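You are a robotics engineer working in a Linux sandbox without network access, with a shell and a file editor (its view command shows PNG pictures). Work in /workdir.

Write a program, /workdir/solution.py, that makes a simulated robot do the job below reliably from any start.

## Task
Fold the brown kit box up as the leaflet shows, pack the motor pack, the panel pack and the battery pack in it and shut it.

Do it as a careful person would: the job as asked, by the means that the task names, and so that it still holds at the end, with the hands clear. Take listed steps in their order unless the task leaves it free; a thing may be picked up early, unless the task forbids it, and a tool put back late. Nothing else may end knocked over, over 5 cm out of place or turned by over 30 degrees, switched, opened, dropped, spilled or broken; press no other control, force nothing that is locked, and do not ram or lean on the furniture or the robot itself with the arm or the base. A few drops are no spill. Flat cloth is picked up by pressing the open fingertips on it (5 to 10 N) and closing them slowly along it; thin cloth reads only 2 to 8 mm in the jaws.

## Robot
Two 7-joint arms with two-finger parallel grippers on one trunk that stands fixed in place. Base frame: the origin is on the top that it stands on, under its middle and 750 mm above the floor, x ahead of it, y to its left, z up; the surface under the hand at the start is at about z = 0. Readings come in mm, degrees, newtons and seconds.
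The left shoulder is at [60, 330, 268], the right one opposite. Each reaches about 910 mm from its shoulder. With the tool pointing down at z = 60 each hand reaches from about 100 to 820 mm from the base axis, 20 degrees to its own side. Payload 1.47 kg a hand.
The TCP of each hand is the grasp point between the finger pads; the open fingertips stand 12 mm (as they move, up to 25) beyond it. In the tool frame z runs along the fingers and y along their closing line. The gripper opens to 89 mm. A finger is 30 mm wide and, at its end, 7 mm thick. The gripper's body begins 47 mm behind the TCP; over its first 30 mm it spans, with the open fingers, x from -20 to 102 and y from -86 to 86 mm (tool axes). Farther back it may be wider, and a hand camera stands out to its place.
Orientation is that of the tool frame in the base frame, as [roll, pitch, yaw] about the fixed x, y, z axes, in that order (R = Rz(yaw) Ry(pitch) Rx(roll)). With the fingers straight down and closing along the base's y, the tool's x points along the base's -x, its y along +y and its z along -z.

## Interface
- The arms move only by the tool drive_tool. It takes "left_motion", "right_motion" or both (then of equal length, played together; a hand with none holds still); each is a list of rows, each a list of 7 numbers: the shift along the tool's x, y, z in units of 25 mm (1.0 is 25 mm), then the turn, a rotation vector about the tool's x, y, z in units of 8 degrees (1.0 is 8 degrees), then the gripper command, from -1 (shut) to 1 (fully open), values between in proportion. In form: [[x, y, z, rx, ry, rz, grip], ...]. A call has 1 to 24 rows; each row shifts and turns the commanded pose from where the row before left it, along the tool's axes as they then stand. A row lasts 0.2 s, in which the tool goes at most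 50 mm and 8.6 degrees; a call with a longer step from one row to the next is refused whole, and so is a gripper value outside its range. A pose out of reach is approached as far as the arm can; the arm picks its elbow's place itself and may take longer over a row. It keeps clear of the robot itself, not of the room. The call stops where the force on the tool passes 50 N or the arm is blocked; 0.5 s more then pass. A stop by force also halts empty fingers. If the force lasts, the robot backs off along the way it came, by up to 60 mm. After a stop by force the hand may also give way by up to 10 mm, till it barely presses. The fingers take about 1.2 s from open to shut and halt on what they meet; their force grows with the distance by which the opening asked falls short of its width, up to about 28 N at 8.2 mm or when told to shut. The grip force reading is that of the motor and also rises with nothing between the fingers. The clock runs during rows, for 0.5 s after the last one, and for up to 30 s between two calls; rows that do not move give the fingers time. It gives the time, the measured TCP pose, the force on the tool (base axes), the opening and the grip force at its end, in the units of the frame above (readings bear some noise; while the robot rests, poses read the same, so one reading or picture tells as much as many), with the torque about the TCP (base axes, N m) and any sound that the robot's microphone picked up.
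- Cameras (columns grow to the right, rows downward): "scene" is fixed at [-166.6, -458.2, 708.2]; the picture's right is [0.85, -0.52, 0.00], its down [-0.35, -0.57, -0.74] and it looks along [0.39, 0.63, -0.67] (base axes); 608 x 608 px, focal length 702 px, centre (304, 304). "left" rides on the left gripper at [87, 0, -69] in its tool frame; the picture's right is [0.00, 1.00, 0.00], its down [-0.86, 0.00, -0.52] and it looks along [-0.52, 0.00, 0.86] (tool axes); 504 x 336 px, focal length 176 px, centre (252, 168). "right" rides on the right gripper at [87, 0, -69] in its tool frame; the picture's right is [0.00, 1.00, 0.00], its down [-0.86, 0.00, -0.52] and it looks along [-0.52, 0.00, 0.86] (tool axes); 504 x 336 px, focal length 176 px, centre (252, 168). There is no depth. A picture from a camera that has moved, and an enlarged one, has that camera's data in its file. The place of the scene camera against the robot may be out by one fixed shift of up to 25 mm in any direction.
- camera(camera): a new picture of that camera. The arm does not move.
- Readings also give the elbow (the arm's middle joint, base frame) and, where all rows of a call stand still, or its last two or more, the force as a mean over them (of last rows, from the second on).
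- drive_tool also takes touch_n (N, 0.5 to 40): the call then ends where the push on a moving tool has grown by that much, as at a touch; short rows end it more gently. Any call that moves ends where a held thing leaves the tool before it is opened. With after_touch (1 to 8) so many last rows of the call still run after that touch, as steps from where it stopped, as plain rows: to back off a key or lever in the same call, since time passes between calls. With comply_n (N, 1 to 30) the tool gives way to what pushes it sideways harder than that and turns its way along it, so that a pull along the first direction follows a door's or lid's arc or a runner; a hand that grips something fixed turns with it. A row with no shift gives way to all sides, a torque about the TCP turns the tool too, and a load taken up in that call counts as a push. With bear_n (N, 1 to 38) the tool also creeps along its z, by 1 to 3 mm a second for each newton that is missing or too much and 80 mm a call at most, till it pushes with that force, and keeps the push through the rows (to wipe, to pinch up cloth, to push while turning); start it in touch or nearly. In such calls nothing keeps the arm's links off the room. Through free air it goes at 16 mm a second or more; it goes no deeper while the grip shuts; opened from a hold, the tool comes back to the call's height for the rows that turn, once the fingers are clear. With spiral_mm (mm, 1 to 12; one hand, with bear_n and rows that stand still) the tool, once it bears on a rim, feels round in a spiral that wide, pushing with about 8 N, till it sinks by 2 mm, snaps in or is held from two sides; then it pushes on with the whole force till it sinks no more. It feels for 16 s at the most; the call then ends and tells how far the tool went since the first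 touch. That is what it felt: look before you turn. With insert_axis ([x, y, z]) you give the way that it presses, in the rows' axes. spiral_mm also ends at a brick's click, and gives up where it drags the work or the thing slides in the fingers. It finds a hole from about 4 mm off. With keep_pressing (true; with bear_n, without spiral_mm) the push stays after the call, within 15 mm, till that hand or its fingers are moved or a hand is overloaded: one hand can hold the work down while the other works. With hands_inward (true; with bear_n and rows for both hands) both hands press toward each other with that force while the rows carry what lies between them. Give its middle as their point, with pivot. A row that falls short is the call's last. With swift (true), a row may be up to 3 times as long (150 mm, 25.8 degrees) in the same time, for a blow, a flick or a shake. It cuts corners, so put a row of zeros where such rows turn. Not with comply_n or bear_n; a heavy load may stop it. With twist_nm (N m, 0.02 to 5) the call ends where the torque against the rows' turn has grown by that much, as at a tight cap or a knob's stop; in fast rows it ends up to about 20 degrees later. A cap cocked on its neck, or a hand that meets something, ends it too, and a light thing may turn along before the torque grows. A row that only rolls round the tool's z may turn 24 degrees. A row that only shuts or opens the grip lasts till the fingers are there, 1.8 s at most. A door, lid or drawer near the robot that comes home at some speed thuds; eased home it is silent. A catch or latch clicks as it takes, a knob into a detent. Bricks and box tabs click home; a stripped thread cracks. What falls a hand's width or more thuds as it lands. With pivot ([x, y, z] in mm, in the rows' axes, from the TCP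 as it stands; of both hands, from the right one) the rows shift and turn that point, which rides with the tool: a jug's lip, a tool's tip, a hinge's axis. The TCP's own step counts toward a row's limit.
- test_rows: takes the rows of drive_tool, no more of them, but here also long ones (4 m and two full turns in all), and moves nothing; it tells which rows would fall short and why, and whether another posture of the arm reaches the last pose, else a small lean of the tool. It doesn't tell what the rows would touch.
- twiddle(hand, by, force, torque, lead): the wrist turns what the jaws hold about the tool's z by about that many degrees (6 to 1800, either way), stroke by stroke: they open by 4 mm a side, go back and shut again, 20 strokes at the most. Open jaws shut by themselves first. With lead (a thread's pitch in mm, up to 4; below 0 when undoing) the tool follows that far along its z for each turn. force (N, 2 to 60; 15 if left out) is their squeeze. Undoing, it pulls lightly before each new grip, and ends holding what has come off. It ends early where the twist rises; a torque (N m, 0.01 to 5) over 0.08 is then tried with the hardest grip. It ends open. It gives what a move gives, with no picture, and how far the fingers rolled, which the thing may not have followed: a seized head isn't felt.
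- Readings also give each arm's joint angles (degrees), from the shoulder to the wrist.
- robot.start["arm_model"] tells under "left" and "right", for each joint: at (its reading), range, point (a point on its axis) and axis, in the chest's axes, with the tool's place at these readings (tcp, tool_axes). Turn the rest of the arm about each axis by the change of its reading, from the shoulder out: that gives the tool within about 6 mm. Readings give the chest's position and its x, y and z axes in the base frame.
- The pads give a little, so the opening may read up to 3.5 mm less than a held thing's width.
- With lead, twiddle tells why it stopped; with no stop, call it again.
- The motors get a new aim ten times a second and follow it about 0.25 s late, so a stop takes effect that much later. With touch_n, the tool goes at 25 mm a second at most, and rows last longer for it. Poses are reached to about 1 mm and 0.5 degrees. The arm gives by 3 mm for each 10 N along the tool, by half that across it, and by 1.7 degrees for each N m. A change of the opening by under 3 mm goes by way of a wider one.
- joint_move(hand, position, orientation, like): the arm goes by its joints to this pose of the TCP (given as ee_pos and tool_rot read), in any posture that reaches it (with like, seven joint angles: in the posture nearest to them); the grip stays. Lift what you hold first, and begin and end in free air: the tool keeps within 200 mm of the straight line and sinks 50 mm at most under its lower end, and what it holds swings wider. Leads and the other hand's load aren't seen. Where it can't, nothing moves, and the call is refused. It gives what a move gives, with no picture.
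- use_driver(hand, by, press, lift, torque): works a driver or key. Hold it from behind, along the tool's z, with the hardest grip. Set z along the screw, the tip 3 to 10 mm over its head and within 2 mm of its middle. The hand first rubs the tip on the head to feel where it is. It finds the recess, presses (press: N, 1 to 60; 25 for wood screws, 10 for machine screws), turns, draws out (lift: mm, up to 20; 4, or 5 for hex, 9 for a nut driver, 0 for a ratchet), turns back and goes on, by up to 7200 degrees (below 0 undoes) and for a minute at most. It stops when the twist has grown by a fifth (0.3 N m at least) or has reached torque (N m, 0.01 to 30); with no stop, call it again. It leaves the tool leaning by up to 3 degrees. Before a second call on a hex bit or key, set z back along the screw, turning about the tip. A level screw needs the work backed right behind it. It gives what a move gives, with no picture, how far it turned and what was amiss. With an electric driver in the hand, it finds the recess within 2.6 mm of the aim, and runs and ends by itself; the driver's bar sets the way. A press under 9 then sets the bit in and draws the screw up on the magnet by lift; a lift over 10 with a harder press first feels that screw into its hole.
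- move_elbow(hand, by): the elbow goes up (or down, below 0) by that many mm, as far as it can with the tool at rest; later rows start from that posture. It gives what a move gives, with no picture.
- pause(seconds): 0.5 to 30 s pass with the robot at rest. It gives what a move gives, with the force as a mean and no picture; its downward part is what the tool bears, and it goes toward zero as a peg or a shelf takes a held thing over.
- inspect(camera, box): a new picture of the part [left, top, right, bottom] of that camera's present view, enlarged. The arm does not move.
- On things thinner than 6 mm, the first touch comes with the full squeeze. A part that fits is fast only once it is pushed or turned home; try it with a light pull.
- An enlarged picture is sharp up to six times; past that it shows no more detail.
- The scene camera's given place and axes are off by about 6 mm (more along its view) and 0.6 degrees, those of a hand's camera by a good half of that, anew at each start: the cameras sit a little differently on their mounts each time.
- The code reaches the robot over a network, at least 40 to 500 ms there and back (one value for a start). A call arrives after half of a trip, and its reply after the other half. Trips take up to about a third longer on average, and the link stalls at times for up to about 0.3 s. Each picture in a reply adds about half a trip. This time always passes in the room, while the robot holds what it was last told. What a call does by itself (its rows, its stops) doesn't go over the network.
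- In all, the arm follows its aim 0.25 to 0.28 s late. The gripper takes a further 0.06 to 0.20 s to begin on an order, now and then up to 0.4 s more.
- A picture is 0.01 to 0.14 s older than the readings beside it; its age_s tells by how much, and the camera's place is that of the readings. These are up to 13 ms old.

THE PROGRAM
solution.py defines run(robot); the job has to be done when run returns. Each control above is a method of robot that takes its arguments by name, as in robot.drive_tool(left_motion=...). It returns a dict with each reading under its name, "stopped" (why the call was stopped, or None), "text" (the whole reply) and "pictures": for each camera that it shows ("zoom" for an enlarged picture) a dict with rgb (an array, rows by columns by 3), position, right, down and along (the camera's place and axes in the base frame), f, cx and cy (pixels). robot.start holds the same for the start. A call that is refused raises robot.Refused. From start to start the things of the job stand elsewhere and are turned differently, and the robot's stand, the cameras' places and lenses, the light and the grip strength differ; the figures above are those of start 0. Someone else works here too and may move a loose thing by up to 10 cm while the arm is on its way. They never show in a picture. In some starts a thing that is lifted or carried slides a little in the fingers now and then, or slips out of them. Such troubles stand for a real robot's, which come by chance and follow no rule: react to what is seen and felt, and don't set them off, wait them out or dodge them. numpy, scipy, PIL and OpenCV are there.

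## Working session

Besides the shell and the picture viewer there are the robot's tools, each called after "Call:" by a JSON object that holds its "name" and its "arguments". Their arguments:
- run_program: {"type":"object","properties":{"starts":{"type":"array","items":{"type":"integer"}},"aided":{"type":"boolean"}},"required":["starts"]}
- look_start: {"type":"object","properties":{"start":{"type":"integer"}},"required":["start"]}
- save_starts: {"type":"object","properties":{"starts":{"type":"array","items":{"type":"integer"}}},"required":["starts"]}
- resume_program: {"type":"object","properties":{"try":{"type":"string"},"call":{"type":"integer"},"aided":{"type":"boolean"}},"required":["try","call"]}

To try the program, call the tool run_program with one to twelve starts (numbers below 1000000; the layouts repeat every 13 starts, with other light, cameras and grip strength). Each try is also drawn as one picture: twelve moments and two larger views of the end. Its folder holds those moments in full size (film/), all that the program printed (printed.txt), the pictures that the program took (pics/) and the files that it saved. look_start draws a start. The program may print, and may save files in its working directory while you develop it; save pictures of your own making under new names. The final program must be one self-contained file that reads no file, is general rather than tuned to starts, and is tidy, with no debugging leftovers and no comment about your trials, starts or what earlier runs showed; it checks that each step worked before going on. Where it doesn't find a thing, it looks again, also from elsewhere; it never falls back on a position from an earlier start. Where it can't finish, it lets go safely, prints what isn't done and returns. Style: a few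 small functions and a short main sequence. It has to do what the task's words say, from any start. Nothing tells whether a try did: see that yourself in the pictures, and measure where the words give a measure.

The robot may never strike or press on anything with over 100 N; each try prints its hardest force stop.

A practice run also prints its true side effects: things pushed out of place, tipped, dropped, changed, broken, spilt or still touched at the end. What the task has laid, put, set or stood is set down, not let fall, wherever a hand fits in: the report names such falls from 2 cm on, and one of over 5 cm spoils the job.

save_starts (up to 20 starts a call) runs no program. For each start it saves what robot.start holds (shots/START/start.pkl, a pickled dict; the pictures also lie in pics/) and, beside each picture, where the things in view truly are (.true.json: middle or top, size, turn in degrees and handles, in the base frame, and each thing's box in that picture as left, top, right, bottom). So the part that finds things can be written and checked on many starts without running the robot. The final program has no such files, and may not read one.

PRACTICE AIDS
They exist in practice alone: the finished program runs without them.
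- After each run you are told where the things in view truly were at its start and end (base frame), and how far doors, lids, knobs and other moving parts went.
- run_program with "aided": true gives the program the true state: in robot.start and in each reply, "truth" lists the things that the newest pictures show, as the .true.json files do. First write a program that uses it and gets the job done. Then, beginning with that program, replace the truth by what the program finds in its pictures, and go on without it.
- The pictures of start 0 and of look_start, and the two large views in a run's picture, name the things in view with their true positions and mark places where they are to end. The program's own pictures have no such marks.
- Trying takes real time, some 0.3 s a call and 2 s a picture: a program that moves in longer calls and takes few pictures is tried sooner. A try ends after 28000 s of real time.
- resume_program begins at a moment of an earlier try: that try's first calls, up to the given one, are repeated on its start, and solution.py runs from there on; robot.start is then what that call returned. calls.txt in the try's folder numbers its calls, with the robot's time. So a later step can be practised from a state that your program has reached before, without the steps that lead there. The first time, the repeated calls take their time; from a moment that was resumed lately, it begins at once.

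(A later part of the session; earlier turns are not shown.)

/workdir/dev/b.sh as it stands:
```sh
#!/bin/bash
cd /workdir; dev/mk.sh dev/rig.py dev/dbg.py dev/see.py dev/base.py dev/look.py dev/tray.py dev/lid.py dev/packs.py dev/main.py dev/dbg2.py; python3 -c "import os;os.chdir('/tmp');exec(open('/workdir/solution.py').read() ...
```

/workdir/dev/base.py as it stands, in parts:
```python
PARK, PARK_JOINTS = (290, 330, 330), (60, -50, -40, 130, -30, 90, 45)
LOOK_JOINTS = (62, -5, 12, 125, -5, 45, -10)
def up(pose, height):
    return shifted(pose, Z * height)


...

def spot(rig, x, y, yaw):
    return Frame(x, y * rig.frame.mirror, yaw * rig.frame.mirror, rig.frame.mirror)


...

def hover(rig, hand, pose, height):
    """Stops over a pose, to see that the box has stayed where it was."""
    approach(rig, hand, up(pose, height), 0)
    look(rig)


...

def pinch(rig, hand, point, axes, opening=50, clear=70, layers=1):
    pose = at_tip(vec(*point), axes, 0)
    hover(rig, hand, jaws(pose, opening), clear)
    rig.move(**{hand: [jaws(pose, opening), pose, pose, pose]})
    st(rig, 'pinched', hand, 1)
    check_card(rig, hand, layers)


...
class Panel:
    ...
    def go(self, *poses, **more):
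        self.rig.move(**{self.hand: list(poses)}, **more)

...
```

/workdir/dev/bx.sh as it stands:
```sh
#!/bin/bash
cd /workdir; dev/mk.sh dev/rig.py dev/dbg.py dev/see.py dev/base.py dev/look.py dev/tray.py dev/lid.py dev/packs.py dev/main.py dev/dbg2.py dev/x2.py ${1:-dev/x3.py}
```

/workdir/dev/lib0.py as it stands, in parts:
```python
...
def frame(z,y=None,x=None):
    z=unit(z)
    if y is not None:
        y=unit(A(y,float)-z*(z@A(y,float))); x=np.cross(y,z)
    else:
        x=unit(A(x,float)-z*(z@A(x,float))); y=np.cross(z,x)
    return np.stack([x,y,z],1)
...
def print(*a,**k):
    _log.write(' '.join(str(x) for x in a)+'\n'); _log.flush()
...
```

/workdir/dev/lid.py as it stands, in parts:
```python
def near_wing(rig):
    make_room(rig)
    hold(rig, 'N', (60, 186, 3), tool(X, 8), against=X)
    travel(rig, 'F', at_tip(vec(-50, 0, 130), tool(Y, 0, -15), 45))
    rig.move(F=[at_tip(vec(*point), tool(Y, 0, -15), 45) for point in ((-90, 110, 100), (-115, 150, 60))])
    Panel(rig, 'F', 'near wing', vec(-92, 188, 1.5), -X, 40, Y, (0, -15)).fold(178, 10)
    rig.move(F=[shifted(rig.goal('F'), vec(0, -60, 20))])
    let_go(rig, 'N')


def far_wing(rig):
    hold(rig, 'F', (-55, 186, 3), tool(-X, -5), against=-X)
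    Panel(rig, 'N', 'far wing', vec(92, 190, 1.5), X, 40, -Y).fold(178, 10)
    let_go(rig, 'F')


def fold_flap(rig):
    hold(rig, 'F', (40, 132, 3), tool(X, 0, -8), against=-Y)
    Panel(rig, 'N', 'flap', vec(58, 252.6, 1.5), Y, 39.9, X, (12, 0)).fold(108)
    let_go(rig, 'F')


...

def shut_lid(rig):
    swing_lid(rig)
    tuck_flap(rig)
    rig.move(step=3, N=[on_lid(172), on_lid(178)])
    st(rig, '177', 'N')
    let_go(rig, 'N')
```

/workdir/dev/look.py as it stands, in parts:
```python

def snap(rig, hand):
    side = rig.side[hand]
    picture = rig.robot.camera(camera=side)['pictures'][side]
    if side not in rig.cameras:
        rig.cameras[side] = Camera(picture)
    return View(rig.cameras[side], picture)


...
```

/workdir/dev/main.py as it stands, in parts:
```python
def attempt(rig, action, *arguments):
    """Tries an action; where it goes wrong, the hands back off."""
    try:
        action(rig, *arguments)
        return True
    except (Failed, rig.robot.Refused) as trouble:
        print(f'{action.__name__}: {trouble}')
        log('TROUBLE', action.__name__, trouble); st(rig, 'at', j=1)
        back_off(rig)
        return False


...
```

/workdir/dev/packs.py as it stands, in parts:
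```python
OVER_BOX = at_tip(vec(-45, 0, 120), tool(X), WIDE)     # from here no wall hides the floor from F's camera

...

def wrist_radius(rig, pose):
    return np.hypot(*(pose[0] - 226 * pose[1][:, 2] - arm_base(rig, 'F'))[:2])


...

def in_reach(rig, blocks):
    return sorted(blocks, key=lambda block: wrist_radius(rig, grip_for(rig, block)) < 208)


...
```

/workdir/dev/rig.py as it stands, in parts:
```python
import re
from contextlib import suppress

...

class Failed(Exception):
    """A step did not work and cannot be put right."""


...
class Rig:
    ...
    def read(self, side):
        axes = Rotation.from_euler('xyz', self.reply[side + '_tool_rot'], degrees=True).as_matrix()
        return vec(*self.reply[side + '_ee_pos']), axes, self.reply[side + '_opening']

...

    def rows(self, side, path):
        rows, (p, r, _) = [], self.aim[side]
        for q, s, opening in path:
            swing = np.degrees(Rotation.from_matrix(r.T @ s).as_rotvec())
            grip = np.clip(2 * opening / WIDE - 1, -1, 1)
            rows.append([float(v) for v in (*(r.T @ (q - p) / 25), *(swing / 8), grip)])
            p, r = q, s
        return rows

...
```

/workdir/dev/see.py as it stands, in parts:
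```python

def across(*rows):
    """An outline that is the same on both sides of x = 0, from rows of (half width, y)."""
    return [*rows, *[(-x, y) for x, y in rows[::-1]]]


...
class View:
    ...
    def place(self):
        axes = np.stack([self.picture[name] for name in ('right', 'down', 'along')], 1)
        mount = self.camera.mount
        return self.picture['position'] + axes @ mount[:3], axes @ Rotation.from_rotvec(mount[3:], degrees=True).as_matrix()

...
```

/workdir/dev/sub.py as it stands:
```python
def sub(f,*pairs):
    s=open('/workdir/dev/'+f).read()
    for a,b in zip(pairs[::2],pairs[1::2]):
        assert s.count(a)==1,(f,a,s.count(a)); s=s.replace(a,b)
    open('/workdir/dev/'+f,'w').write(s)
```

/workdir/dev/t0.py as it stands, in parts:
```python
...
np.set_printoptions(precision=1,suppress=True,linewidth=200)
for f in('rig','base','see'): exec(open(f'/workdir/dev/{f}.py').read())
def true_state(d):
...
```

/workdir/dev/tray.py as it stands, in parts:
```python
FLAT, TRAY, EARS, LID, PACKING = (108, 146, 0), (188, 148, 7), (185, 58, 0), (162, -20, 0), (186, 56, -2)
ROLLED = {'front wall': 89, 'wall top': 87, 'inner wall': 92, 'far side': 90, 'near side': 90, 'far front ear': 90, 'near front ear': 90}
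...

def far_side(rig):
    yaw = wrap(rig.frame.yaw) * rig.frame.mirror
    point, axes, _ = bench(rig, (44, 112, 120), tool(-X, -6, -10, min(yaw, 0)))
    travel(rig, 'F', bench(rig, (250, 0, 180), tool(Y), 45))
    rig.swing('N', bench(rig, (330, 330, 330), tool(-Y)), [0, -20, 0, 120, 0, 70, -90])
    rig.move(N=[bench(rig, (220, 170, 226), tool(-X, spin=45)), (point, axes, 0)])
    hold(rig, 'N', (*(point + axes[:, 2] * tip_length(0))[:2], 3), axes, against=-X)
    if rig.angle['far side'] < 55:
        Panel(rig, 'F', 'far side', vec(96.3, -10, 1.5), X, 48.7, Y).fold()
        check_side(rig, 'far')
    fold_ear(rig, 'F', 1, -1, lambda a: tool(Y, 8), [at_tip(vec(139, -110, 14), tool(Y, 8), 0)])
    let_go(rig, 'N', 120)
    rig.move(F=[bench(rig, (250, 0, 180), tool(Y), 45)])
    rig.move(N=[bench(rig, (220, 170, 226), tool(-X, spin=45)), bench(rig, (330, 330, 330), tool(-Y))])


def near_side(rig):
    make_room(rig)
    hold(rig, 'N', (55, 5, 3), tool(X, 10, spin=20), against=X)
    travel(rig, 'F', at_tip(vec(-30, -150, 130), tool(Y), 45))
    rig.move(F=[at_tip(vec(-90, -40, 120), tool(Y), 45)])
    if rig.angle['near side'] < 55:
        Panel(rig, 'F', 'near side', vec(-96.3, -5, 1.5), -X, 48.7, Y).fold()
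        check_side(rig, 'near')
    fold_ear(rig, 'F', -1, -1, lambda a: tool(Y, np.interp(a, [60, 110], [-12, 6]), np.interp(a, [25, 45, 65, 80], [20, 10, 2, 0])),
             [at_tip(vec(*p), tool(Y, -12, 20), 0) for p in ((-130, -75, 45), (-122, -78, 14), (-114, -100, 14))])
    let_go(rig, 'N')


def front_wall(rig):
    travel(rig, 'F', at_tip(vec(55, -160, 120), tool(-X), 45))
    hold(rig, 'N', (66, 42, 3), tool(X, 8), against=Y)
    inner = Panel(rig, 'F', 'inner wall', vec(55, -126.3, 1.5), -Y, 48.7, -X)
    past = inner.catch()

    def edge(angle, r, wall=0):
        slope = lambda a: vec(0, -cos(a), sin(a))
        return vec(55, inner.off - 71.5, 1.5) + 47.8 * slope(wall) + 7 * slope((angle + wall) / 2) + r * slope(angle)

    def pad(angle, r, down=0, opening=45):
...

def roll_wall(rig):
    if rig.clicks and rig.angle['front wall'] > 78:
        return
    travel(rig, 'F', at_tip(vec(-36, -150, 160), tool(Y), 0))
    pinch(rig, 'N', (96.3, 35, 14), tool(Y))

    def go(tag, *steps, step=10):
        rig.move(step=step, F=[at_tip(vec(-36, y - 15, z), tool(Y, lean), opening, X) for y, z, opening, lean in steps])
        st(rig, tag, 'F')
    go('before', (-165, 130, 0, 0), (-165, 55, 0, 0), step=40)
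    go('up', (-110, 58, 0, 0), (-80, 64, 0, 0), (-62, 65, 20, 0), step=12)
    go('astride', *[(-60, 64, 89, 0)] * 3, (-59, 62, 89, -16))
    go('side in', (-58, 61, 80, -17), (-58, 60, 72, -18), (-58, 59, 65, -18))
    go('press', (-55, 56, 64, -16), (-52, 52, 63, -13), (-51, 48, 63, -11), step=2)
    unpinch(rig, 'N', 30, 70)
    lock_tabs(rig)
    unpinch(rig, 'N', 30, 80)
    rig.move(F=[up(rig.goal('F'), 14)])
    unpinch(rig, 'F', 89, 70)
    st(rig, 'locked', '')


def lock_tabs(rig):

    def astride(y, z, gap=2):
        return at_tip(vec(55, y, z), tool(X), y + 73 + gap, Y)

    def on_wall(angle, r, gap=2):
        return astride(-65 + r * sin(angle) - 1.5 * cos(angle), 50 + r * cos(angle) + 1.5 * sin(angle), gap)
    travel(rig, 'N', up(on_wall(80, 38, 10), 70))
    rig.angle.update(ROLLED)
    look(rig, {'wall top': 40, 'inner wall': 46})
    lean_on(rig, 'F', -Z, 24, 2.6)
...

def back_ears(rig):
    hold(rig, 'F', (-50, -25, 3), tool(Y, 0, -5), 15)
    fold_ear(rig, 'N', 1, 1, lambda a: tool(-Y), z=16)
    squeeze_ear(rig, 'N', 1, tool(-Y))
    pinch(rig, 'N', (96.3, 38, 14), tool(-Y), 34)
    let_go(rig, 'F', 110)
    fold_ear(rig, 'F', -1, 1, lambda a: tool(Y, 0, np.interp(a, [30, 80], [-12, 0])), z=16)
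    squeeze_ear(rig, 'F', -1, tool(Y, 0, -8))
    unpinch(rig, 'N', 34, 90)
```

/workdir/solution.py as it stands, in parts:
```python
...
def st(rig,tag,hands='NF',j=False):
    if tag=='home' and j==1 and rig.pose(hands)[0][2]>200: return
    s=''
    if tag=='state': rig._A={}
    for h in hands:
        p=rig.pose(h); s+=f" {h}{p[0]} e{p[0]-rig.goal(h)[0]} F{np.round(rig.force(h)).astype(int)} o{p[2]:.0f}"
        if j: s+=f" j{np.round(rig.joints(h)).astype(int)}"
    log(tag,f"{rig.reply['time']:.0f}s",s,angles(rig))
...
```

```bash
cd /workdir; python3 - <<'EOF'
exec(open('dev/sub.py').read())
sub('rig.py','''import re
''','''"""Folds the kit box, packs the three packs in it and shuts it.

The work is done in the box's frame: origin at the middle of its floor, y toward the lid, x away from
the robot ("far"). It is mirrored if need be, so that hand N is always the one at the lid's end and
hand F the one at the front wall's. The box is found by fitting a model of its hinged panels to the
hand cameras' pictures. Lengths are in mm, angles in degrees, forces in N.
"""
import re
''','''"""A step did not work and cannot be put right."""''','''"""An action did not go as it should."""''',
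'''class Failed(''','''# ---- Poses and arms ----

class Failed(''',
'''    def rows(self, side, path):
''','''    def rows(self, side, path):
        """The rows of drive_tool for a path in the base frame."""
''')
sub('see.py','''def across(''','''# ---- The model of the box and the packs, and how it is fitted to pictures ----

def across(''')
sub('base.py','''PARK, PARK_JOINTS =''','''

# ---- Basic moves ----

PARK, PARK_JOINTS =''','''def hover(''','''def hover(''',
'''def spot(rig, x, y, yaw):
''','''def spot(rig, x, y, yaw):
    """The frame that the box has at a place given in the (mirrored) base frame."""
''','''def pinch(rig, hand, point, axes, opening=50, clear=70, layers=1):
''','''def pinch(rig, hand, point, axes, opening=50, clear=70, layers=1):
    """Grips a standing panel from above."""
''')
sub('look.py','''def snap(''','''# ---- Looking ----

def snap(''')
sub('tray.py','''FLAT, TRAY, EARS''','''

# ---- Folding the tray ----

# where the box lies (x, y, turn) so that both hands reach what is to be folded
FLAT, TRAY, EARS''','''def far_side(rig):
''','''def far_side(rig):
    """N holds the floor down; F folds the far side up and turns its front ear in."""
''','''def near_side(rig):
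''','''def near_side(rig):
    """The same for the near side."""
''','''def front_wall(rig):
''','''def front_wall(rig):
    """F curls the inner wall up, grips it and raises the front wall by it, which then springs half way back."""
''','''def roll_wall(rig):
''','''def roll_wall(rig):
    """F pushes the front wall upright, draws the near side in and holds the wall's top down while N locks the tabs."""
''','''def lock_tabs(rig):

''','''def lock_tabs(rig):
    """N rolls the inner wall over the ears and squeezes it to the front wall; F presses till both tabs have clicked."""
''','''def back_ears(rig):
''','''def back_ears(rig):
    """Each hand turns one back ear in while the other keeps the box in place."""
''','''    def go(tag, *steps, step=10):''','''    def go(*steps, step=10):''','''        st(rig, tag, 'F')
''','''        st(rig, 'go', 'F')
''',"go('before', ","go(","go('up', ","go(","go('astride', ","go(","go('side in', ","go(","go('press', ","go(")
sub('lid.py','''def near_wing(rig):
''','''

# ---- Creasing and shutting the lid ----

def near_wing(rig):
    """N holds the lid down and F folds the near wing up."""
''','''def far_wing(rig):
''','''def far_wing(rig):
    """F holds the lid down and N folds the far wing up."""
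''','''def fold_flap(rig):
''','''def fold_flap(rig):
    """F holds the lid down and N creases its flap."""
''','''def shut_lid(rig):
''','''def shut_lid(rig):
    """Swings the lid over, tucks its flap in and presses it home."""
''')
sub('packs.py','''OVER_BOX = ''','''

# ---- Packing ----

OVER_BOX = ''','''def wrist_radius(rig, pose):
''','''def wrist_radius(rig, pose):
    """How far F's wrist stands from the axis of its base; it cannot come nearer than about 205."""
''','''def in_reach(rig, blocks):
''','''def in_reach(rig, blocks):
    """These holds, with those that are out of reach last."""
''')
sub('main.py','''def attempt(''','''

# ---- The job ----

def attempt(''')
EOF
cat > dev/final.py <<'EOF'
import re
s=''.join(open(f'/workdir/dev/{f}.py').read() for f in ('rig','see','base','look','tray','lid','packs','main'))
s=''.join(l for l in s.splitlines(True) if not re.match(r'\s*(st\(|log\(|packs\[name\]\.score)',l))
s=re.sub(r'\n{3,}','\n\n\n',s)
s=re.sub(r'([^\n])\n\n(# ----)',r'\1\n\n\n\2',s)
open('/workdir/solution.py','w').write(s)
import os; os.chdir('/tmp'); exec(s,{})
assert not re.search(r'\b(st|log)\(|truth',s)
print(len(s.splitlines()),'lines; longest',max(map(len,s.splitlines())))
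EOF
python3 dev/final.py; python3 - <<'EOF'
import ast,builtins,collections
t=ast.parse(open('/workdir/solution.py').read())
defs=[n.name for n in ast.walk(t) if isinstance(n,(ast.FunctionDef,ast.ClassDef))]
used=collections.Counter([n.id for n in ast.walk(t) if isinstance(n,ast.Name) and isinstance(n.ctx,ast.Load)]+[n.attr for n in ast.walk(t) if isinstance(n,ast.Attribute) and isinstance(n.ctx,ast.Load)])
stores={n.id for n in ast.walk(t) if isinstance(n,ast.Name) and isinstance(n.ctx,ast.Store)}|{a.arg for n in ast.walk(t) if isinstance(n,ast.arguments) for a in n.args+[n.vararg,n.kwarg] if a}
print('unused',[d for d in list(defs)+list(stores) if not used[d]])
print('undefined',{n.id for n in ast.walk(t) if isinstance(n,ast.Name)}-set(defs)-stores-set(dir(builtins)))
EOF
awk 'length>140{print FILENAME": "FNR": "length}' solution.py | wc -l; grep -n -B2 -A2 '^# ----' solution.py | head -60
```

```text
1330 lines; longest 152
unused ['run', '__init__', '__init__', '__init__', '__init__', '__init__', '__init__', '_']
undefined {'suppress', 'trouble', 'np', 'Rotation', 're', 'cv2'}
3
17-
18-
19:# ---- Poses and arms ----
20-
21-class Failed(Exception):
--
181-
182-
183:# ---- The model of the box and the packs, and how it is fitted to pictures ----
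184-
185-def across(*rows):
--
412-
413-
414:# ---- Basic moves ----
415-
416-PARK, PARK_JOINTS = (290, 330, 330), (60, -50, -40, 130, -30, 90, 45)
--
672-
673-
674:# ---- Looking ----
675-
676-def snap(rig, hand):
--
794-
795-
796:# ---- Folding the tray ----
797-
798-# where the box lies (x, y, turn) so that both hands reach what is to be folded
--
996-
997-
998:# ---- Creasing and shutting the lid ----
999-
1000-def near_wing(rig):
--
1103-
1104-
1105:# ---- Packing ----
1106-
1107-OVER_BOX = at_tip(vec(-45, 0, 120), tool(X), WIDE)     # from here no wall hides the floor from F's camera
--
1277-
1278-
1279:# ---- The job ----
1280-
1281-def attempt(rig, action, *arguments):
```

```bash
cd /workdir; mkdir -p dev/old/v080; cp dev/{rig,see,base,look,tray,lid,packs,main}.py solution.py dev/old/v080/
```

```text
(no output)
```

Call:
{"name": "run_program", "arguments": {"starts": [143,144,145,147,148,149,150,151,152,153,154,155]}}

```text
start 143: the program ran to its end; ended at 963 s after 498 calls; force stops 0; side effects: none; picture: runs/080_start143/film.png
truly, at the start (base frame, mm): brown kit box middle [163.0, 152.0, 2.0], turned 0.0 degrees; motor pack middle [318.0, -121.0, 22.0], turned 127.0 degrees; brown kit box inside top [163.0, 154.0, 3.0], turned 0.0 degrees; panel pack middle [252.0, -162.0, 17.0], turned 118.0 degrees; battery pack middle [186.0, -204.0, 18.0], turned 130.0 degrees; box leaflet middle [420.0, 187.0, 133.0], turned -88.0 degrees; brown kit box right side middle [284.0, 153.0, 2.0], turned to 0.0 degrees (shut 90.0, open 0.0); pack board middle [252.0, -162.0, 4.0], turned 122.0 degrees; brown kit box right front ear middle [284.0, 56.0, 2.0], turned to -0.0 degrees (shut 90.0, open 0.0); brown kit box right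 back ear middle [283.0, 248.0, 2.0], turned to 0.0 degrees (shut 90.0, open 0.0); brown kit box right lid wing middle [272.0, 342.0, 2.0], turned to 0.0 degrees (shut 90.0, open 0.0); brown kit box front wall middle [164.0, 56.0, 2.0], turned to -0.0 degrees (shut 90.0, open 0.0); brown kit box back wall middle [162.0, 248.0, 2.0], turned to -0.0 degrees (shut 90.0, open 0.0); brown kit box wall top middle [164.0, 29.0, 2.0], turned to -0.0 degrees (shut 90.0, open 0.0); brown kit box inner wall middle [164.0, 2.0, 2.0], turned to 0.0 degrees (shut 90.0, open 0.0); brown kit box lid middle [162.0, 339.0, 2.0], turned to 0.0 degrees (shut 90.0, open 0.0)
truly, at the end (base frame, mm): brown kit box inside top [188.0, 58.0, 3.0], turned -5.0 degrees; brown kit box lid middle [188.0, 63.0, 49.0], turned to 92.7 degrees (shut 90.0, open 0.0); brown kit box wall top middle [182.0, -12.0, 50.0], turned to 88.6 degrees (shut 90.0, open 0.0); brown kit box lid flap middle [183.0, -4.0, 29.0], turned to 87.0 degrees (shut 90.0, open 0.0); brown kit box back wall middle [194.0, 128.0, 26.0], turned to 87.8 degrees (shut 90.0, open 0.0); brown kit box inner wall middle [182.0, -9.0, 26.0], turned to 90.6 degrees (shut 90.0, open 0.0); brown kit box left lid wing middle [98.0, 67.0, 31.0], turned to 95.3 degrees (shut 90.0, open 0.0); brown kit box front wall middle [182.0, -16.0, 26.0], turned to 89.4 degrees (shut 90.0, open 0.0); brown kit box right lid wing middle [278.0, 52.0, 31.0], turned to 96.0 degrees (shut 90.0, open 0.0); brown kit box left side middle [91.0, 64.0, 26.0], turned to 89.3 degrees (shut 90.0, open 0.0); brown kit box right side middle [284.0, 48.0, 26.0], turned to 89.5 degrees (shut 90.0, open 0.0); box leaflet middle [420.0, 187.0, 133.0], turned -88.0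 degrees; pack board middle [252.0, -163.0, 4.0], turned 122.0 degrees
truly, parts that move: brown kit box right side turns from 90 (shut) to 0 (open) degrees: 0 at the start, 0 to 146.4 on the way, 89.5 at the end; brown kit box right front ear turns from 90 (shut) to 0 (open) degrees: -0 at the start, -25.6 to 151.2 on the way, 89.6 at the end; brown kit box right back ear turns from 90 (shut) to 0 (open) degrees: 0 at the start, -25.6 to 172 on the way, 92.5 at the end; brown kit box right lid wing turns from 90 (shut) to 0 (open) degrees: 0 at the start, 0 to 172 on the way, 96 at the end; brown kit box front wall turns from 90 (shut) to 0 (open) degrees: -0 at the start, -0.2 to 90.6 on the way, 89.4 at the end; brown kit box back wall turns from 90 (shut) to 0 (open) degrees: -0 at the start, -0.2 to 90.6 on the way, 87.8 at the end; brown kit box wall top turns from 90 (shut) to 0 (open) degrees: -0 at the start, -0 to 96.4 on the way, 88.6 at the end; brown kit box inner wall turns from 90 (shut) to 0 (open) degrees: 0 at the start, 0 to 108.2 on the way, 90.6 at the end

start 144: the program ran to its end; ended at 831 s after 502 calls; force stops 0; side effects: none; picture: runs/080_start144/film.png
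truly, at the start (base frame, mm): brown kit box middle [180.0, 150.0, 2.0], turned -16.0 degrees; motor pack middle [270.0, -349.0, 22.0], turned 22.0 degrees; brown kit box inside top [180.0, 152.0, 3.0], turned -16.0 degrees; panel pack middle [247.0, -274.0, 17.0], turned 13.0 degrees; battery pack middle [223.0, -200.0, 18.0], turned 25.0 degrees; box leaflet middle [515.0, -29.0, 133.0], turned -108.0 degrees; brown kit box right side middle [296.0, 117.0, 2.0], turned to 0.0 degrees (shut 90.0, open 0.0); brown kit box right back ear middle [322.0, 208.0, 2.0], turned to 0.0 degrees (shut 90.0, open 0.0); brown kit box right front ear middle [268.0, 23.0, 2.0], turned to -0.0 degrees (shut 90.0, open 0.0); brown kit box right lid wing middle [339.0, 301.0, 2.0], turned to 0.0 degrees (shut 90.0, open 0.0); pack board middle [247.0, -274.0, 4.0], turned 17.0 degrees; brown kit box back wall middle [207.0, 242.0, 2.0], turned to -0.0 degrees (shut 90.0, open 0.0); brown kit box front wall middle [153.0, 58.0, 2.0], turned to -0.0 degrees (shut 90.0, open 0.0); brown kit box wall top middle [145.0, 32.0, 2.0], turned to -0.0 degrees (shut 90.0, open 0.0); brown kit box lid middle [232.0, 329.0, 2.0], turned to 0.0 degrees (shut 90.0, open 0.0); brown kit box inner wall middle [138.0, 6.0, 2.0], turned to 0.0 degrees (shut 90.0, open 0.0)
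truly, at the end (base frame, mm): brown kit box lid middle [190.0, 64.0, 52.0], turned to 90.9 degrees (shut 90.0, open 0.0); brown kit box wall top middle [183.0, -11.0, 50.0], turned to 87.6 degrees (shut 90.0, open 0.0); brown kit box lid flap middle [184.0, -3.0, 34.0], turned to 88.5 degrees (shut 90.0, open 0.0); brown kit box back wall middle [195.0, 130.0, 26.0], turned to 87.4 degrees (shut 90.0, open 0.0); brown kit box inner wall middle [184.0, -7.0, 26.0], turned to 91.5 degrees (shut 90.0, open 0.0); brown kit box right lid wing middle [279.0, 53.0, 34.0], turned to 95.7 degrees (shut 90.0, open 0.0); brown kit box front wall middle [183.0, -14.0, 26.0], turned to 89.4 degrees (shut 90.0, open 0.0); brown kit box left side middle [93.0, 65.0, 26.0], turned to 89.5 degrees (shut 90.0, open 0.0); brown kit box right side middle [285.0, 49.0, 26.0], turned to 89.8 degrees (shut 90.0, open 0.0); box leaflet middle [515.0, -29.0, 133.0], turned -108.0 degrees; pack board middle [247.0, -274.0, 4.0], turned 17.0 degrees
truly, parts that move: brown kit box right side turns from 90 (shut) to 0 (open) degrees: 0 at the start, 0 to 147.9 on the way, 89.8 at the end; brown kit box right back ear turns from 90 (shut) to 0 (open) degrees: 0 at the start, -28.6 to 172 on the way, 91.3 at the end; brown kit box right front ear turns from 90 (shut) to 0 (open) degrees: -0 at the start, -28.6 to 148.7 on the way, 89.6 at the end; brown kit box right lid wing turns from 90 (shut) to 0 (open) degrees: 0 at the start, 0 to 172 on the way, 95.7 at the end; brown kit box back wall turns from 90 (shut) to 0 (open) degrees: -0 at the start, -0.3 to 90.6 on the way, 87.4 at the end; brown kit box front wall turns from 90 (shut) to 0 (open) degrees: -0 at the start, -0.2 to 90.6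 on the way, 89.4 at the end; brown kit box wall top turns from 90 (shut) to 0 (open) degrees: -0 at the start, -0 to 96.3 on the way, 87.6 at the end; brown kit box lid turns from 90 (shut) to 0 (open) degrees: 0 at the start, -0.5 to 90.9 on the way, 90.9 at the end

start 145: the program ran to its end; ended at 935 s after 546 calls; force stops 1, the hardest at 50 N; side effects: none; picture: runs/080_start145/film.png
truly, at the start (base frame, mm): brown kit box middle [164.0, -141.0, 2.0], turned -12.0 degrees; motor pack middle [84.0, -575.0, 22.0], turned -52.0 degrees; brown kit box inside top [164.0, -139.0, 3.0], turned -12.0 degrees; panel pack middle [149.0, -532.0, 17.0], turned -61.0 degrees; battery pack middle [215.0, -490.0, 18.0], turned -49.0 degrees; box leaflet middle [462.0, -191.0, 133.0], turned -106.0 degrees; brown kit box right back ear middle [301.0, -71.0, 2.0], turned to 0.0 degrees (shut 90.0, open 0.0); brown kit box right lid wing middle [309.0, 23.0, 2.0], turned to 0.0 degrees (shut 90.0, open 0.0); pack board middle [149.0, -532.0, 4.0], turned -57.0 degrees; brown kit box right side middle [282.0, -165.0, 2.0], turned to 0.0 degrees (shut 90.0, open 0.0); yellow t-shirt middle [101.0, -1023.0, 36.0]; brown kit box lid middle [201.0, 42.0, 2.0], turned to 0.0 degrees (shut 90.0, open 0.0); brown kit box back wall middle [183.0, -47.0, 2.0], turned to -0.0 degrees (shut 90.0, open 0.0); brown kit box lid flap middle [218.0, 126.0, 2.0], turned to 0.0 degrees (shut 90.0, open 0.0); brown kit box right front ear middle [262.0, -260.0, 2.0], turned to -0.0 degrees (shut 90.0, open 0.0); blue tray middle [195.0, -1035.0, 20.0], turned -90.0 degrees
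truly, at the end (base frame, mm): brown kit box inside top [189.0, 60.0, 3.0], turned -3.0 degrees; brown kit box lid middle [189.0, 65.0, 50.0], turned to 91.5 degrees (shut 90.0, open 0.0); brown kit box wall top middle [185.0, -11.0, 50.0], turned to 87.2 degrees (shut 90.0, open 0.0); brown kit box back wall middle [192.0, 130.0, 26.0], turned to 87.7 degrees (shut 90.0, open 0.0); brown kit box inner wall middle [186.0, -7.0, 26.0], turned to 92.0 degrees (shut 90.0, open 0.0); brown kit box left lid wing middle [98.0, 66.0, 32.0], turned to 94.2 degrees (shut 90.0, open 0.0); brown kit box right lid wing middle [279.0, 57.0, 32.0], turned to 97.0 degrees (shut 90.0, open 0.0); brown kit box front wall middle [185.0, -14.0, 26.0], turned to 89.4 degrees (shut 90.0, open 0.0); brown kit box left back ear middle [122.0, 128.0, 26.0], turned to 92.6 degrees (shut 90.0, open 0.0); brown kit box left side middle [92.0, 63.0, 26.0], turned to 89.1 degrees (shut 90.0, open 0.0); brown kit box right side middle [285.0, 53.0, 26.0], turned to 89.6 degrees (shut 90.0, open 0.0); box leaflet middle [462.0, -191.0, 133.0], turned -106.0 degrees
truly, parts that move: brown kit box right back ear turns from 90 (shut) to 0 (open) degrees: 0 at the start, -21.6 to 172 on the way, 92.9 at the end; brown kit box right lid wing turns from 90 (shut) to 0 (open) degrees: 0 at the start, 0 to 172 on the way, 97 at the end; brown kit box right side turns from 90 (shut) to 0 (open) degrees: 0 at the start, 0 to 145.1 on the way, 89.6 at the end; brown kit box lid turns from 90 (shut) to 0 (open) degrees: 0 at the start, -0.3 to 91.5 on the way, 91.5 at the end; brown kit box back wall turns from 90 (shut) to 0 (open) degrees: -0 at the start, -0.4 to 90.6 on the way, 87.7 at the end; brown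 kit box lid flap turns from 90 (shut) to 0 (open) degrees: 0 at the start, 0 to 115.9 on the way, 88.1 at the end; brown kit box right front ear turns from 90 (shut) to 0 (open) degrees: -0 at the start, -21.6 to 148.7 on the way, 89.6 at the end; brown kit box inner wall turns from 90 (shut) to 0 (open) degrees: 0 at the start, 0 to 108.6 on the way, 92 at the end
drag_blank: stopped in row 16 (right hand): the force on the tool passed its limit at 50 N (the readings are from after the stop); the commanded pose is now the measured one

start 147: the program ran to its end; ended at 898 s after 582 calls; force stops 0; side effects: none; picture: runs/080_start147/film.png
truly, at the start (base frame, mm): brown kit box middle [152.0, -148.0, 2.0], turned -22.0 degrees; motor pack middle [215.0, -491.0, 22.0], turned 106.0 degrees; panel pack middle [138.0, -506.0, 17.0], turned 97.0 degrees; battery pack middle [61.0, -521.0, 18.0], turned 109.0 degrees; box leaflet middle [482.0, -149.0, 133.0], turned -84.0 degrees; brown kit box right lid wing middle [325.0, -13.0, 2.0], turned to 0.0 degrees (shut 90.0, open 0.0); brown kit box right back ear middle [300.0, -105.0, 2.0], turned to 0.0 degrees (shut 90.0, open 0.0); brown kit box right side middle [264.0, -193.0, 2.0], turned to 0.0 degrees (shut 90.0, open 0.0); brown kit box lid middle [222.0, 25.0, 2.0], turned to 0.0 degrees (shut 90.0, open 0.0); yellow t-shirt middle [101.0, -923.0, 36.0]; brown kit box lid flap middle [254.0, 105.0, 2.0], turned to 0.0 degrees (shut 90.0, open 0.0); brown kit box back wall middle [188.0, -59.0, 2.0], turned to -0.0 degrees (shut 90.0, open 0.0); blue tray middle [195.0, -935.0, 20.0], turned -90.0 degrees; pack board middle [138.0, -506.0, 4.0], turned 101.0 degrees; brown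 kit box right front ear middle [228.0, -283.0, 2.0], turned to -0.0 degrees (shut 90.0, open 0.0); brown kit box left lid wing middle [121.0, 69.0, 2.0], turned to 0.0 degrees (shut 90.0, open 0.0)
truly, at the end (base frame, mm): brown kit box inside top [189.0, 60.0, 3.0], turned -5.0 degrees; brown kit box lid middle [189.0, 65.0, 50.0], turned to 91.9 degrees (shut 90.0, open 0.0); brown kit box wall top middle [182.0, -10.0, 50.0], turned to 88.3 degrees (shut 90.0, open 0.0); brown kit box back wall middle [195.0, 130.0, 26.0], turned to 87.4 degrees (shut 90.0, open 0.0); brown kit box inner wall middle [183.0, -6.0, 26.0], turned to 90.9 degrees (shut 90.0, open 0.0); brown kit box left lid wing middle [98.0, 70.0, 32.0], turned to 93.1 degrees (shut 90.0, open 0.0); brown kit box right lid wing middle [280.0, 54.0, 32.0], turned to 92.0 degrees (shut 90.0, open 0.0); brown kit box front wall middle [182.0, -13.0, 26.0], turned to 89.4 degrees (shut 90.0, open 0.0); brown kit box left side middle [92.0, 67.0, 26.0], turned to 89.2 degrees (shut 90.0, open 0.0); brown kit box right side middle [285.0, 49.0, 26.0], turned to 89.7 degrees (shut 90.0, open 0.0); box leaflet middle [482.0, -149.0, 133.0], turned -84.0 degrees
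truly, parts that move: brown kit box right lid wing turns from 90 (shut) to 0 (open) degrees: 0 at the start, -0.1 to 172 on the way, 92 at the end; brown kit box right back ear turns from 90 (shut) to 0 (open) degrees: 0 at the start, -25.2 to 172 on the way, 90.5 at the end; brown kit box right side turns from 90 (shut) to 0 (open) degrees: 0 at the start, 0 to 146.4 on the way, 89.7 at the end; brown kit box lid turns from 90 (shut) to 0 (open) degrees: 0 at the start, -0.9 to 91.9 on the way, 91.9 at the end; brown kit box lid flap turns from 90 (shut) to 0 (open) degrees: 0 at the start, 0 to 112 on the way, 87.6 at the end; brown kit box back wall turns from 90 (shut) to 0 (open) degrees: -0 at the start, -0.2 to 90.6 on the way, 87.4 at the end; brown kit box right front ear turns from 90 (shut) to 0 (open) degrees: -0 at the start, -25.2 to 150.6 on the way, 89.6 at the end; brown kit box left lid wing turns from 90 (shut) to 0 (open) degrees: 0 at the start, 0 to 172 on the way, 93.1 at the end
far_wing: the card gives way

start 148: the program ran to its end; ended at 872 s after 498 calls; force stops 0; side effects: none; picture: runs/080_start148/film.png
truly, at the start (base frame, mm): brown kit box middle [175.0, 171.0, 2.0], turned -4.0 degrees; motor pack middle [196.0, -201.0, 22.0], turned 89.0 degrees; brown kit box inside top [175.0, 172.0, 3.0], turned -4.0 degrees; panel pack middle [118.0, -193.0, 17.0], turned 80.0 degrees; battery pack middle [40.0, -186.0, 18.0], turned 92.0 degrees; box leaflet middle [442.0, 124.0, 133.0], turned -88.0 degrees; brown kit box right side middle [295.0, 162.0, 2.0], turned to 0.0 degrees (shut 90.0, open 0.0); brown kit box right front ear middle [288.0, 64.0, 2.0], turned to -0.0 degrees (shut 90.0,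 open 0.0); brown kit box right back ear middle [302.0, 257.0, 2.0], turned to 0.0 degrees (shut 90.0, open 0.0); brown kit box right lid wing middle [299.0, 351.0, 2.0], turned to 0.0 degrees (shut 90.0, open 0.0); brown kit box front wall middle [168.0, 75.0, 2.0], turned to -0.0 degrees (shut 90.0, open 0.0); brown kit box wall top middle [166.0, 48.0, 2.0], turned to -0.0 degrees (shut 90.0, open 0.0); brown kit box inner wall middle [164.0, 21.0, 2.0], turned to 0.0 degrees (shut 90.0, open 0.0); brown kit box back wall middle [182.0, 266.0, 2.0], turned to -0.0 degrees (shut 90.0, open 0.0); brown kit box lid middle [189.0, 356.0, 2.0], turned to 0.0 degrees (shut 90.0, open 0.0); pack board middle [118.0, -193.0, 4.0], turned 84.0 degrees
truly, at the end (base frame, mm): brown kit box middle [189.0, 57.0, 2.0], turned -5.0 degrees; brown kit box lid middle [190.0, 64.0, 53.0], turned to 89.8 degrees (shut 90.0, open 0.0); brown kit box wall top middle [183.0, -12.0, 50.0], turned to 87.1 degrees (shut 90.0, open 0.0); brown kit box lid flap middle [184.0, -3.0, 37.0], turned to 89.3 degrees (shut 90.0, open 0.0); brown kit box left lid wing middle [99.0, 68.0, 35.0], turned to 94.2 degrees (shut 90.0, open 0.0); brown kit box back wall middle [195.0, 129.0, 26.0], turned to 87.3 degrees (shut 90.0, open 0.0); brown kit box inner wall middle [183.0, -8.0, 26.0], turned to 92.0 degrees (shut 90.0, open 0.0); brown kit box right lid wing middle [280.0, 52.0, 35.0], turned to 93.2 degrees (shut 90.0, open 0.0); brown kit box front wall middle [183.0, -15.0, 26.0], turned to 89.4 degrees (shut 90.0, open 0.0); brown kit box left side middle [92.0, 65.0, 26.0], turned to 89.1 degrees (shut 90.0, open 0.0); brown kit box right side middle [285.0, 48.0, 26.0], turned to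 89.7 degrees (shut 90.0, open 0.0); box leaflet middle [442.0, 124.0, 133.0], turned -88.0 degrees; pack board middle [118.0, -193.0, 4.0], turned 84.0 degrees
truly, parts that move: brown kit box right side turns from 90 (shut) to 0 (open) degrees: 0 at the start, 0 to 146 on the way, 89.7 at the end; brown kit box right front ear turns from 90 (shut) to 0 (open) degrees: -0 at the start, -23.9 to 146.8 on the way, 89.6 at the end; brown kit box right back ear turns from 90 (shut) to 0 (open) degrees: 0 at the start, -23.9 to 172 on the way, 90.5 at the end; brown kit box right lid wing turns from 90 (shut) to 0 (open) degrees: 0 at the start, 0 to 172 on the way, 93.2 at the end; brown kit box front wall turns from 90 (shut) to 0 (open) degrees: -0 at the start, -0.2 to 90.6 on the way, 89.4 at the end; brown kit box wall top turns from 90 (shut) to 0 (open) degrees: -0 at the start, -0 to 96.5 on the way, 87.1 at the end; brown kit box inner wall turns from 90 (shut) to 0 (open) degrees: 0 at the start, 0 to 108.7 on the way, 92 at the end; brown kit box back wall turns from 90 (shut) to 0 (open) degrees: -0 at the start, -0.6 to 90.6 on the way, 87.3 at the end

start 149: the program ran to its end; ended at 964 s after 545 calls; force stops 0; side effects: none; picture: runs/080_start149/film.png
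truly, at the start (base frame, mm): brown kit box middle [120.0, 182.0, 2.0], turned 175.0 degrees; motor pack middle [173.0, 520.0, 22.0], turned 51.0 degrees; brown kit box inside top [120.0, 181.0, 3.0], turned 175.0 degrees; panel pack middle [117.0, 574.0, 17.0], turned 42.0 degrees; battery pack middle [62.0, 629.0, 18.0], turned 54.0 degrees; pack board middle [117.0, 574.0, 4.0], turned 46.0 degrees; brown kit box left back ear middle [233.0, 78.0, 2.0], turned to 0.0 degrees (shut 90.0, open 0.0); yellow t-shirt middle [149.0, 973.0, 36.0]; brown kit box left lid wing middle [215.0, -15.0, 2.0], turned to 0.0 degrees (shut 90.0, open 0.0); brown kit box left side middle [241.0, 172.0, 2.0], turned to 0.0 degrees (shut 90.0, open 0.0); blue tray middle [55.0, 985.0, 20.0], turned 90.0 degrees
truly, at the end (base frame, mm): brown kit box inside top [188.0, -57.0, 3.0], turned -176.0 degrees; brown kit box lid middle [188.0, -62.0, 50.0], turned to 92.0 degrees (shut 90.0, open 0.0); brown kit box wall top middle [183.0, 13.0, 50.0], turned to 87.7 degrees (shut 90.0, open 0.0); brown kit box lid flap middle [183.0, 5.0, 31.0], turned to 87.6 degrees (shut 90.0, open 0.0); brown kit box back wall middle [194.0, -128.0, 26.0], turned to 87.4 degrees (shut 90.0, open 0.0); brown kit box inner wall middle [183.0, 9.0, 26.0], turned to 91.5 degrees (shut 90.0, open 0.0); brown kit box left lid wing middle [279.0, -52.0, 32.0], turned to 92.8 degrees (shut 90.0, open 0.0); brown kit box front wall middle [182.0, 16.0, 26.0], turned to 89.4 degrees (shut 90.0, open 0.0); brown kit box right side middle [91.0, -63.0, 26.0], turned to 89.4 degrees (shut 90.0, open 0.0); brown kit box left side middle [284.0, -48.0, 26.0], turned to 89.7 degrees (shut 90.0, open 0.0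)
truly, parts that move: brown kit box left back ear turns from 90 (shut) to 0 (open) degrees: 0 at the start, -24.1 to 172 on the way, 90.8 at the end; brown kit box left lid wing turns from 90 (shut) to 0 (open) degrees: 0 at the start, 0 to 172 on the way, 92.8 at the end; brown kit box left side turns from 90 (shut) to 0 (open) degrees: 0 at the start, 0 to 145.9 on the way, 89.7 at the end; brown kit box left front ear turns from 90 (shut) to 0 (open) degrees: -0 at the start, -24.1 to 150 on the way, 89.6 at the end; brown kit box inner wall turns from 90 (shut) to 0 (open) degrees: 0 at the start, 0 to 109.1 on the way, 91.5 at the end; brown kit box wall top turns from 90 (shut) to 0 (open) degrees: -0 at the start, -0 to 96.7 on the way, 87.7 at the end; brown kit box front wall turns from 90 (shut) to 0 (open) degrees: -0 at the start, -0.2 to 90.6 on the way, 89.4 at the end; brown kit box right front ear turns from 90 (shut) to 0 (open) degrees: -0 at the start, -26.7 to 148.6 on the way, 89.6 at the end

start 150: the program ran to its end; ended at 806 s after 472 calls; force stops 0; side effects: none; picture: runs/080_start150/film.png
truly, at the start (base frame, mm): brown kit box middle [70.0, -152.0, 2.0], turned -177.0 degrees; motor pack middle [216.0, 192.0, 22.0], turned 105.0 degrees; brown kit box inside top [70.0, -153.0, 3.0], turned -177.0 degrees; panel pack middle [139.0, 178.0, 17.0], turned 96.0 degrees; battery pack middle [62.0, 164.0, 18.0], turned 108.0 degrees; brown kit box left front ear middle [185.0, -47.0, 2.0], turned to -0.0 degrees (shut 90.0, open 0.0); brown kit box left side middle [191.0, -145.0, 2.0], turned to 0.0 degrees (shut 90.0, open 0.0); brown kit box left back ear middle [196.0, -240.0, 2.0], turned to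 0.0 degrees (shut 90.0, open 0.0)
truly, at the end (base frame, mm): brown kit box middle [187.0, -54.0, 2.0], turned -175.0 degrees; brown kit box lid middle [187.0, -61.0, 51.0], turned to 91.1 degrees (shut 90.0, open 0.0); brown kit box wall top middle [181.0, 15.0, 50.0], turned to 86.9 degrees (shut 90.0, open 0.0); brown kit box lid flap middle [182.0, 6.0, 33.0], turned to 88.3 degrees (shut 90.0, open 0.0); brown kit box back wall middle [193.0, -126.0, 26.0], turned to 87.5 degrees (shut 90.0, open 0.0); brown kit box inner wall middle [181.0, 11.0, 26.0], turned to 92.2 degrees (shut 90.0, open 0.0); brown kit box left lid wing middle [278.0, -50.0, 33.0], turned to 93.6 degrees (shut 90.0, open 0.0); brown kit box front wall middle [181.0, 18.0, 26.0], turned to 89.4 degrees (shut 90.0, open 0.0); brown kit box right side middle [90.0, -62.0, 26.0], turned to 89.1 degrees (shut 90.0, open 0.0); brown kit box left side middle [283.0, -46.0, 26.0], turned to 89.7 degrees (shut 90.0, open 0.0); pack board middle [139.0, 178.0, 4.0], turned 100.0 degrees; box leaflet middle [-221.0, -153.0, 133.0], turned 98.0 degrees
truly, parts that move: brown kit box left front ear turns from 90 (shut) to 0 (open) degrees: -0 at the start, -25.4 to 148.6 on the way, 89.6 at the end; brown kit box left side turns from 90 (shut) to 0 (open) degrees: 0 at the start, 0 to 146.3 on the way, 89.7 at the end; brown kit box left back ear turns from 90 (shut) to 0 (open) degrees: 0 at the start, -25.3 to 172 on the way, 91.7 at the end; brown kit box left lid wing turns from 90 (shut) to 0 (open) degrees: 0 at the start, 0 to 172 on the way, 93.6 at the end; brown kit box lid turns from 90 (shut) to 0 (open) degrees: 0 at the start, -0.7 to 91.1 on the way, 91.1 at the end; brown kit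 box lid flap turns from 90 (shut) to 0 (open) degrees: 0 at the start, 0 to 117.7 on the way, 88.3 at the end; brown kit box back wall turns from 90 (shut) to 0 (open) degrees: -0 at the start, -0.2 to 90.6 on the way, 87.5 at the end; brown kit box front wall turns from 90 (shut) to 0 (open) degrees: -0 at the start, -0.2 to 90.6 on the way, 89.4 at the end

start 151: the program ran to its end; ended at 838 s after 547 calls; force stops 0; side effects: none; picture: runs/080_start151/film.png
truly, at the start (base frame, mm): brown kit box middle [151.0, -144.0, 2.0], turned -176.0 degrees; motor pack middle [200.0, 269.0, 22.0], turned -178.0 degrees; brown kit box inside top [151.0, -146.0, 3.0], turned -176.0 degrees; panel pack middle [195.0, 191.0, 17.0], turned 173.0 degrees; battery pack middle [191.0, 114.0, 18.0], turned -175.0 degrees; brown kit box left side middle [271.0, -137.0, 2.0], turned to 0.0 degrees (shut 90.0, open 0.0); brown kit box left front ear middle [265.0, -40.0, 2.0], turned to -0.0 degrees (shut 90.0, open 0.0); pack board middle [195.0, 191.0, 4.0], turned 177.0 degrees; brown kit box left back ear middle [277.0, -232.0, 2.0], turned to 0.0 degrees (shut 90.0, open 0.0); brown kit box left lid wing middle [273.0, -326.0, 2.0], turned to 0.0 degrees (shut 90.0, open 0.0); brown kit box front wall middle [145.0, -49.0, 2.0], turned to -0.0 degrees (shut 90.0, open 0.0); brown kit box back wall middle [157.0, -240.0, 2.0], turned to -0.0 degrees (shut 90.0, open 0.0); brown kit box wall top middle [143.0, -21.0, 2.0], turned to -0.0 degrees (shut 90.0, open 0.0); brown kit box inner wall middle [142.0, 5.0, 2.0], turned to 0.0 degrees (shut 90.0, open 0.0)
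truly, at the end (base frame, mm): brown kit box lid middle [188.0, -61.0, 50.0], turned to 91.4 degrees (shut 90.0, open 0.0); brown kit box wall top middle [184.0, 13.0, 50.0], turned to 87.9 degrees (shut 90.0, open 0.0); brown kit box back wall middle [192.0, -127.0, 26.0], turned to 88.4 degrees (shut 90.0, open 0.0); brown kit box inner wall middle [184.0, 10.0, 26.0], turned to 91.2 degrees (shut 90.0, open 0.0); brown kit box left lid wing middle [279.0, -53.0, 32.0], turned to 94.1 degrees (shut 90.0, open 0.0); brown kit box front wall middle [184.0, 17.0, 26.0], turned to 89.4 degrees (shut 90.0, open 0.0); brown kit box right side middle [91.0, -61.0, 26.0], turned to 89.1 degrees (shut 90.0, open 0.0); brown kit box left side middle [284.0, -49.0, 26.0], turned to 89.6 degrees (shut 90.0, open 0.0); pack board middle [195.0, 192.0, 4.0], turned 177.0 degrees; box leaflet middle [-204.0, -48.0, 133.0], turned 102.0 degrees
truly, parts that move: brown kit box left side turns from 90 (shut) to 0 (open) degrees: 0 at the start, 0 to 146.1 on the way, 89.6 at the end; brown kit box left front ear turns from 90 (shut) to 0 (open) degrees: -0 at the start, -24.3 to 145.3 on the way, 89.6 at the end; brown kit box left back ear turns from 90 (shut) to 0 (open) degrees: 0 at the start, -24.2 to 172 on the way, 92.6 at the end; brown kit box left lid wing turns from 90 (shut) to 0 (open) degrees: 0 at the start, 0 to 172 on the way, 94.1 at the end; brown kit box front wall turns from 90 (shut) to 0 (open) degrees: -0 at the start, -0.2 to 90.6 on the way, 89.4 at the end; brown kit box back wall turns from 90 (shut) to 0 (open) degrees: -0 at the start, -0.3 to 90.6 on the way, 88.4 at the end; brown kit box wall top turns from 90 (shut) to 0 (open) degrees: -0 at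 the start, -0 to 96.2 on the way, 87.9 at the end; brown kit box inner wall turns from 90 (shut) to 0 (open) degrees: 0 at the start, 0 to 109.1 on the way, 91.2 at the end
near_wing: the card gives way

start 152: the program ran to its end; ended at 833 s after 493 calls; force stops 0; side effects: none; picture: runs/080_start152/film.png
truly, at the start (base frame, mm): brown kit box middle [195.0, -161.0, 2.0], turned 161.0 degrees; motor pack middle [211.0, 194.0, 22.0], turned 94.0 degrees; panel pack middle [133.0, 195.0, 17.0], turned 85.0 degrees; battery pack middle [55.0, 197.0, 18.0], turned 97.0 degrees; brown kit box left front ear middle [341.0, -107.0, 2.0], turned to -0.0 degrees (shut 90.0, open 0.0); brown kit box left side middle [310.0, -200.0, 2.0], turned to 0.0 degrees (shut 90.0, open 0.0); brown kit box front wall middle [226.0, -70.0, 2.0], turned to -0.0 degrees (shut 90.0, open 0.0); brown kit box wall top middle [234.0, -44.0, 2.0], turned to -0.0 degrees (shut 90.0, open 0.0); brown kit box inner wall middle [243.0, -19.0, 2.0], turned to 0.0 degrees (shut 90.0, open 0.0); brown kit box left back ear middle [279.0, -290.0, 2.0], turned to 0.0 degrees (shut 90.0, open 0.0); pack board middle [133.0, 195.0, 4.0], turned 89.0 degrees; brown kit box back wall middle [165.0, -252.0, 2.0], turned to -0.0 degrees (shut 90.0, open 0.0); brown kit box right front ear middle [112.0, -31.0, 2.0], turned to -0.0 degrees (shut 90.0, open 0.0); brown kit box right side middle [81.0, -123.0, 2.0], turned to 0.0 degrees (shut 90.0, open 0.0)
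truly, at the end (base frame, mm): brown kit box middle [189.0, -57.0, 2.0], turned -176.0 degrees; brown kit box lid middle [189.0, -64.0, 51.0], turned to 91.0 degrees (shut 90.0, open 0.0); brown kit box wall top middle [184.0, 11.0, 50.0], turned to 88.4 degrees (shut 90.0, open 0.0); brown kit box lid flap middle [185.0, 3.0, 34.0], turned to 88.4 degrees (shut 90.0, open 0.0); brown kit box back wall middle [193.0, -130.0, 26.0], turned to 87.3 degrees (shut 90.0, open 0.0); brown kit box inner wall middle [184.0, 8.0, 26.0], turned to 90.7 degrees (shut 90.0, open 0.0); brown kit box left lid wing middle [278.0, -55.0, 34.0], turned to 97.0 degrees (shut 90.0, open 0.0); brown kit box front wall middle [184.0, 15.0, 26.0], turned to 89.4 degrees (shut 90.0, open 0.0); brown kit box right side middle [92.0, -64.0, 26.0], turned to 89.1 degrees (shut 90.0, open 0.0); brown kit box left side middle [285.0, -51.0, 26.0], turned to 89.7 degrees (shut 90.0, open 0.0); pack board middle [133.0, 195.0, 4.0], turned 89.0 degrees; box leaflet middle [-167.0, -68.0, 133.0], turned 92.0 degrees
truly, parts that move: brown kit box left front ear turns from 90 (shut) to 0 (open) degrees: -0 at the start, -21.9 to 149 on the way, 89.6 at the end; brown kit box left side turns from 90 (shut) to 0 (open) degrees: 0 at the start, 0 to 145.2 on the way, 89.7 at the end; brown kit box front wall turns from 90 (shut) to 0 (open) degrees: -0 at the start, -0.2 to 90.6 on the way, 89.4 at the end; brown kit box wall top turns from 90 (shut) to 0 (open) degrees: -0 at the start, -0 to 96.5 on the way, 88.4 at the end; brown kit box inner wall turns from 90 (shut) to 0 (open) degrees: 0 at the start, 0 to 108.9 on the way, 90.7 at the end; brown kit box left back ear turns from 90 (shut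) to 0 (open) degrees: 0 at the start, -21.8 to 172 on the way, 90.1 at the end; brown kit box back wall turns from 90 (shut) to 0 (open) degrees: -0 at the start, -0.4 to 90.6 on the way, 87.3 at the end; brown kit box right front ear turns from 90 (shut) to 0 (open) degrees: -0 at the start, -28.6 to 148 on the way, 89.6 at the end

start 153: the program ran to its end; ended at 924 s after 577 calls; force stops 0; side effects: none; picture: runs/080_start153/film.png
truly, at the start (base frame, mm): brown kit box middle [73.0, -180.0, 2.0], turned -172.0 degrees; motor pack middle [155.0, 72.0, 22.0], turned -1.0 degrees; brown kit box inside top [73.0, -182.0, 3.0], turned -172.0 degrees; panel pack middle [163.0, 150.0, 17.0], turned -10.0 degrees; battery pack middle [171.0, 228.0, 18.0], turned 2.0 degrees; brown kit box left back ear middle [206.0, -257.0, 2.0], turned to 0.0 degrees (shut 90.0, open 0.0); pack board middle [163.0, 150.0, 4.0], turned -6.0 degrees; brown kit box left lid wing middle [209.0, -352.0, 2.0], turned to 0.0 degrees (shut 90.0, open 0.0); brown kit box left side middle [192.0, -163.0, 2.0], turned to 0.0 degrees (shut 90.0, open 0.0); brown kit box left front ear middle [178.0, -66.0, 2.0], turned to -0.0 degrees (shut 90.0, open 0.0)
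truly, at the end (base frame, mm): brown kit box lid middle [188.0, -61.0, 51.0], turned to 91.5 degrees (shut 90.0, open 0.0); brown kit box wall top middle [185.0, 15.0, 50.0], turned to 87.9 degrees (shut 90.0, open 0.0); brown kit box lid flap middle [185.0, 7.0, 32.0], turned to 88.0 degrees (shut 90.0, open 0.0); brown kit box back wall middle [192.0, -126.0, 26.0], turned to 87.4 degrees (shut 90.0, open 0.0); brown kit box inner wall middle [185.0, 11.0, 26.0], turned to 91.2 degrees (shut 90.0, open 0.0); brown kit box left lid wing middle [280.0, -53.0, 33.0], turned to 91.9 degrees (shut 90.0, open 0.0); brown kit box front wall middle [184.0, 18.0, 26.0], turned to 89.4 degrees (shut 90.0, open 0.0); brown kit box right side middle [91.0, -59.0, 26.0], turned to 89.4 degrees (shut 90.0, open 0.0); brown kit box left side middle [284.0, -49.0, 26.0], turned to 91.2 degrees (shut 90.0, open 0.0); pack board middle [164.0, 152.0, 4.0], turned -5.0 degrees; box leaflet middle [-237.0, -133.0, 133.0], turned 108.0 degrees
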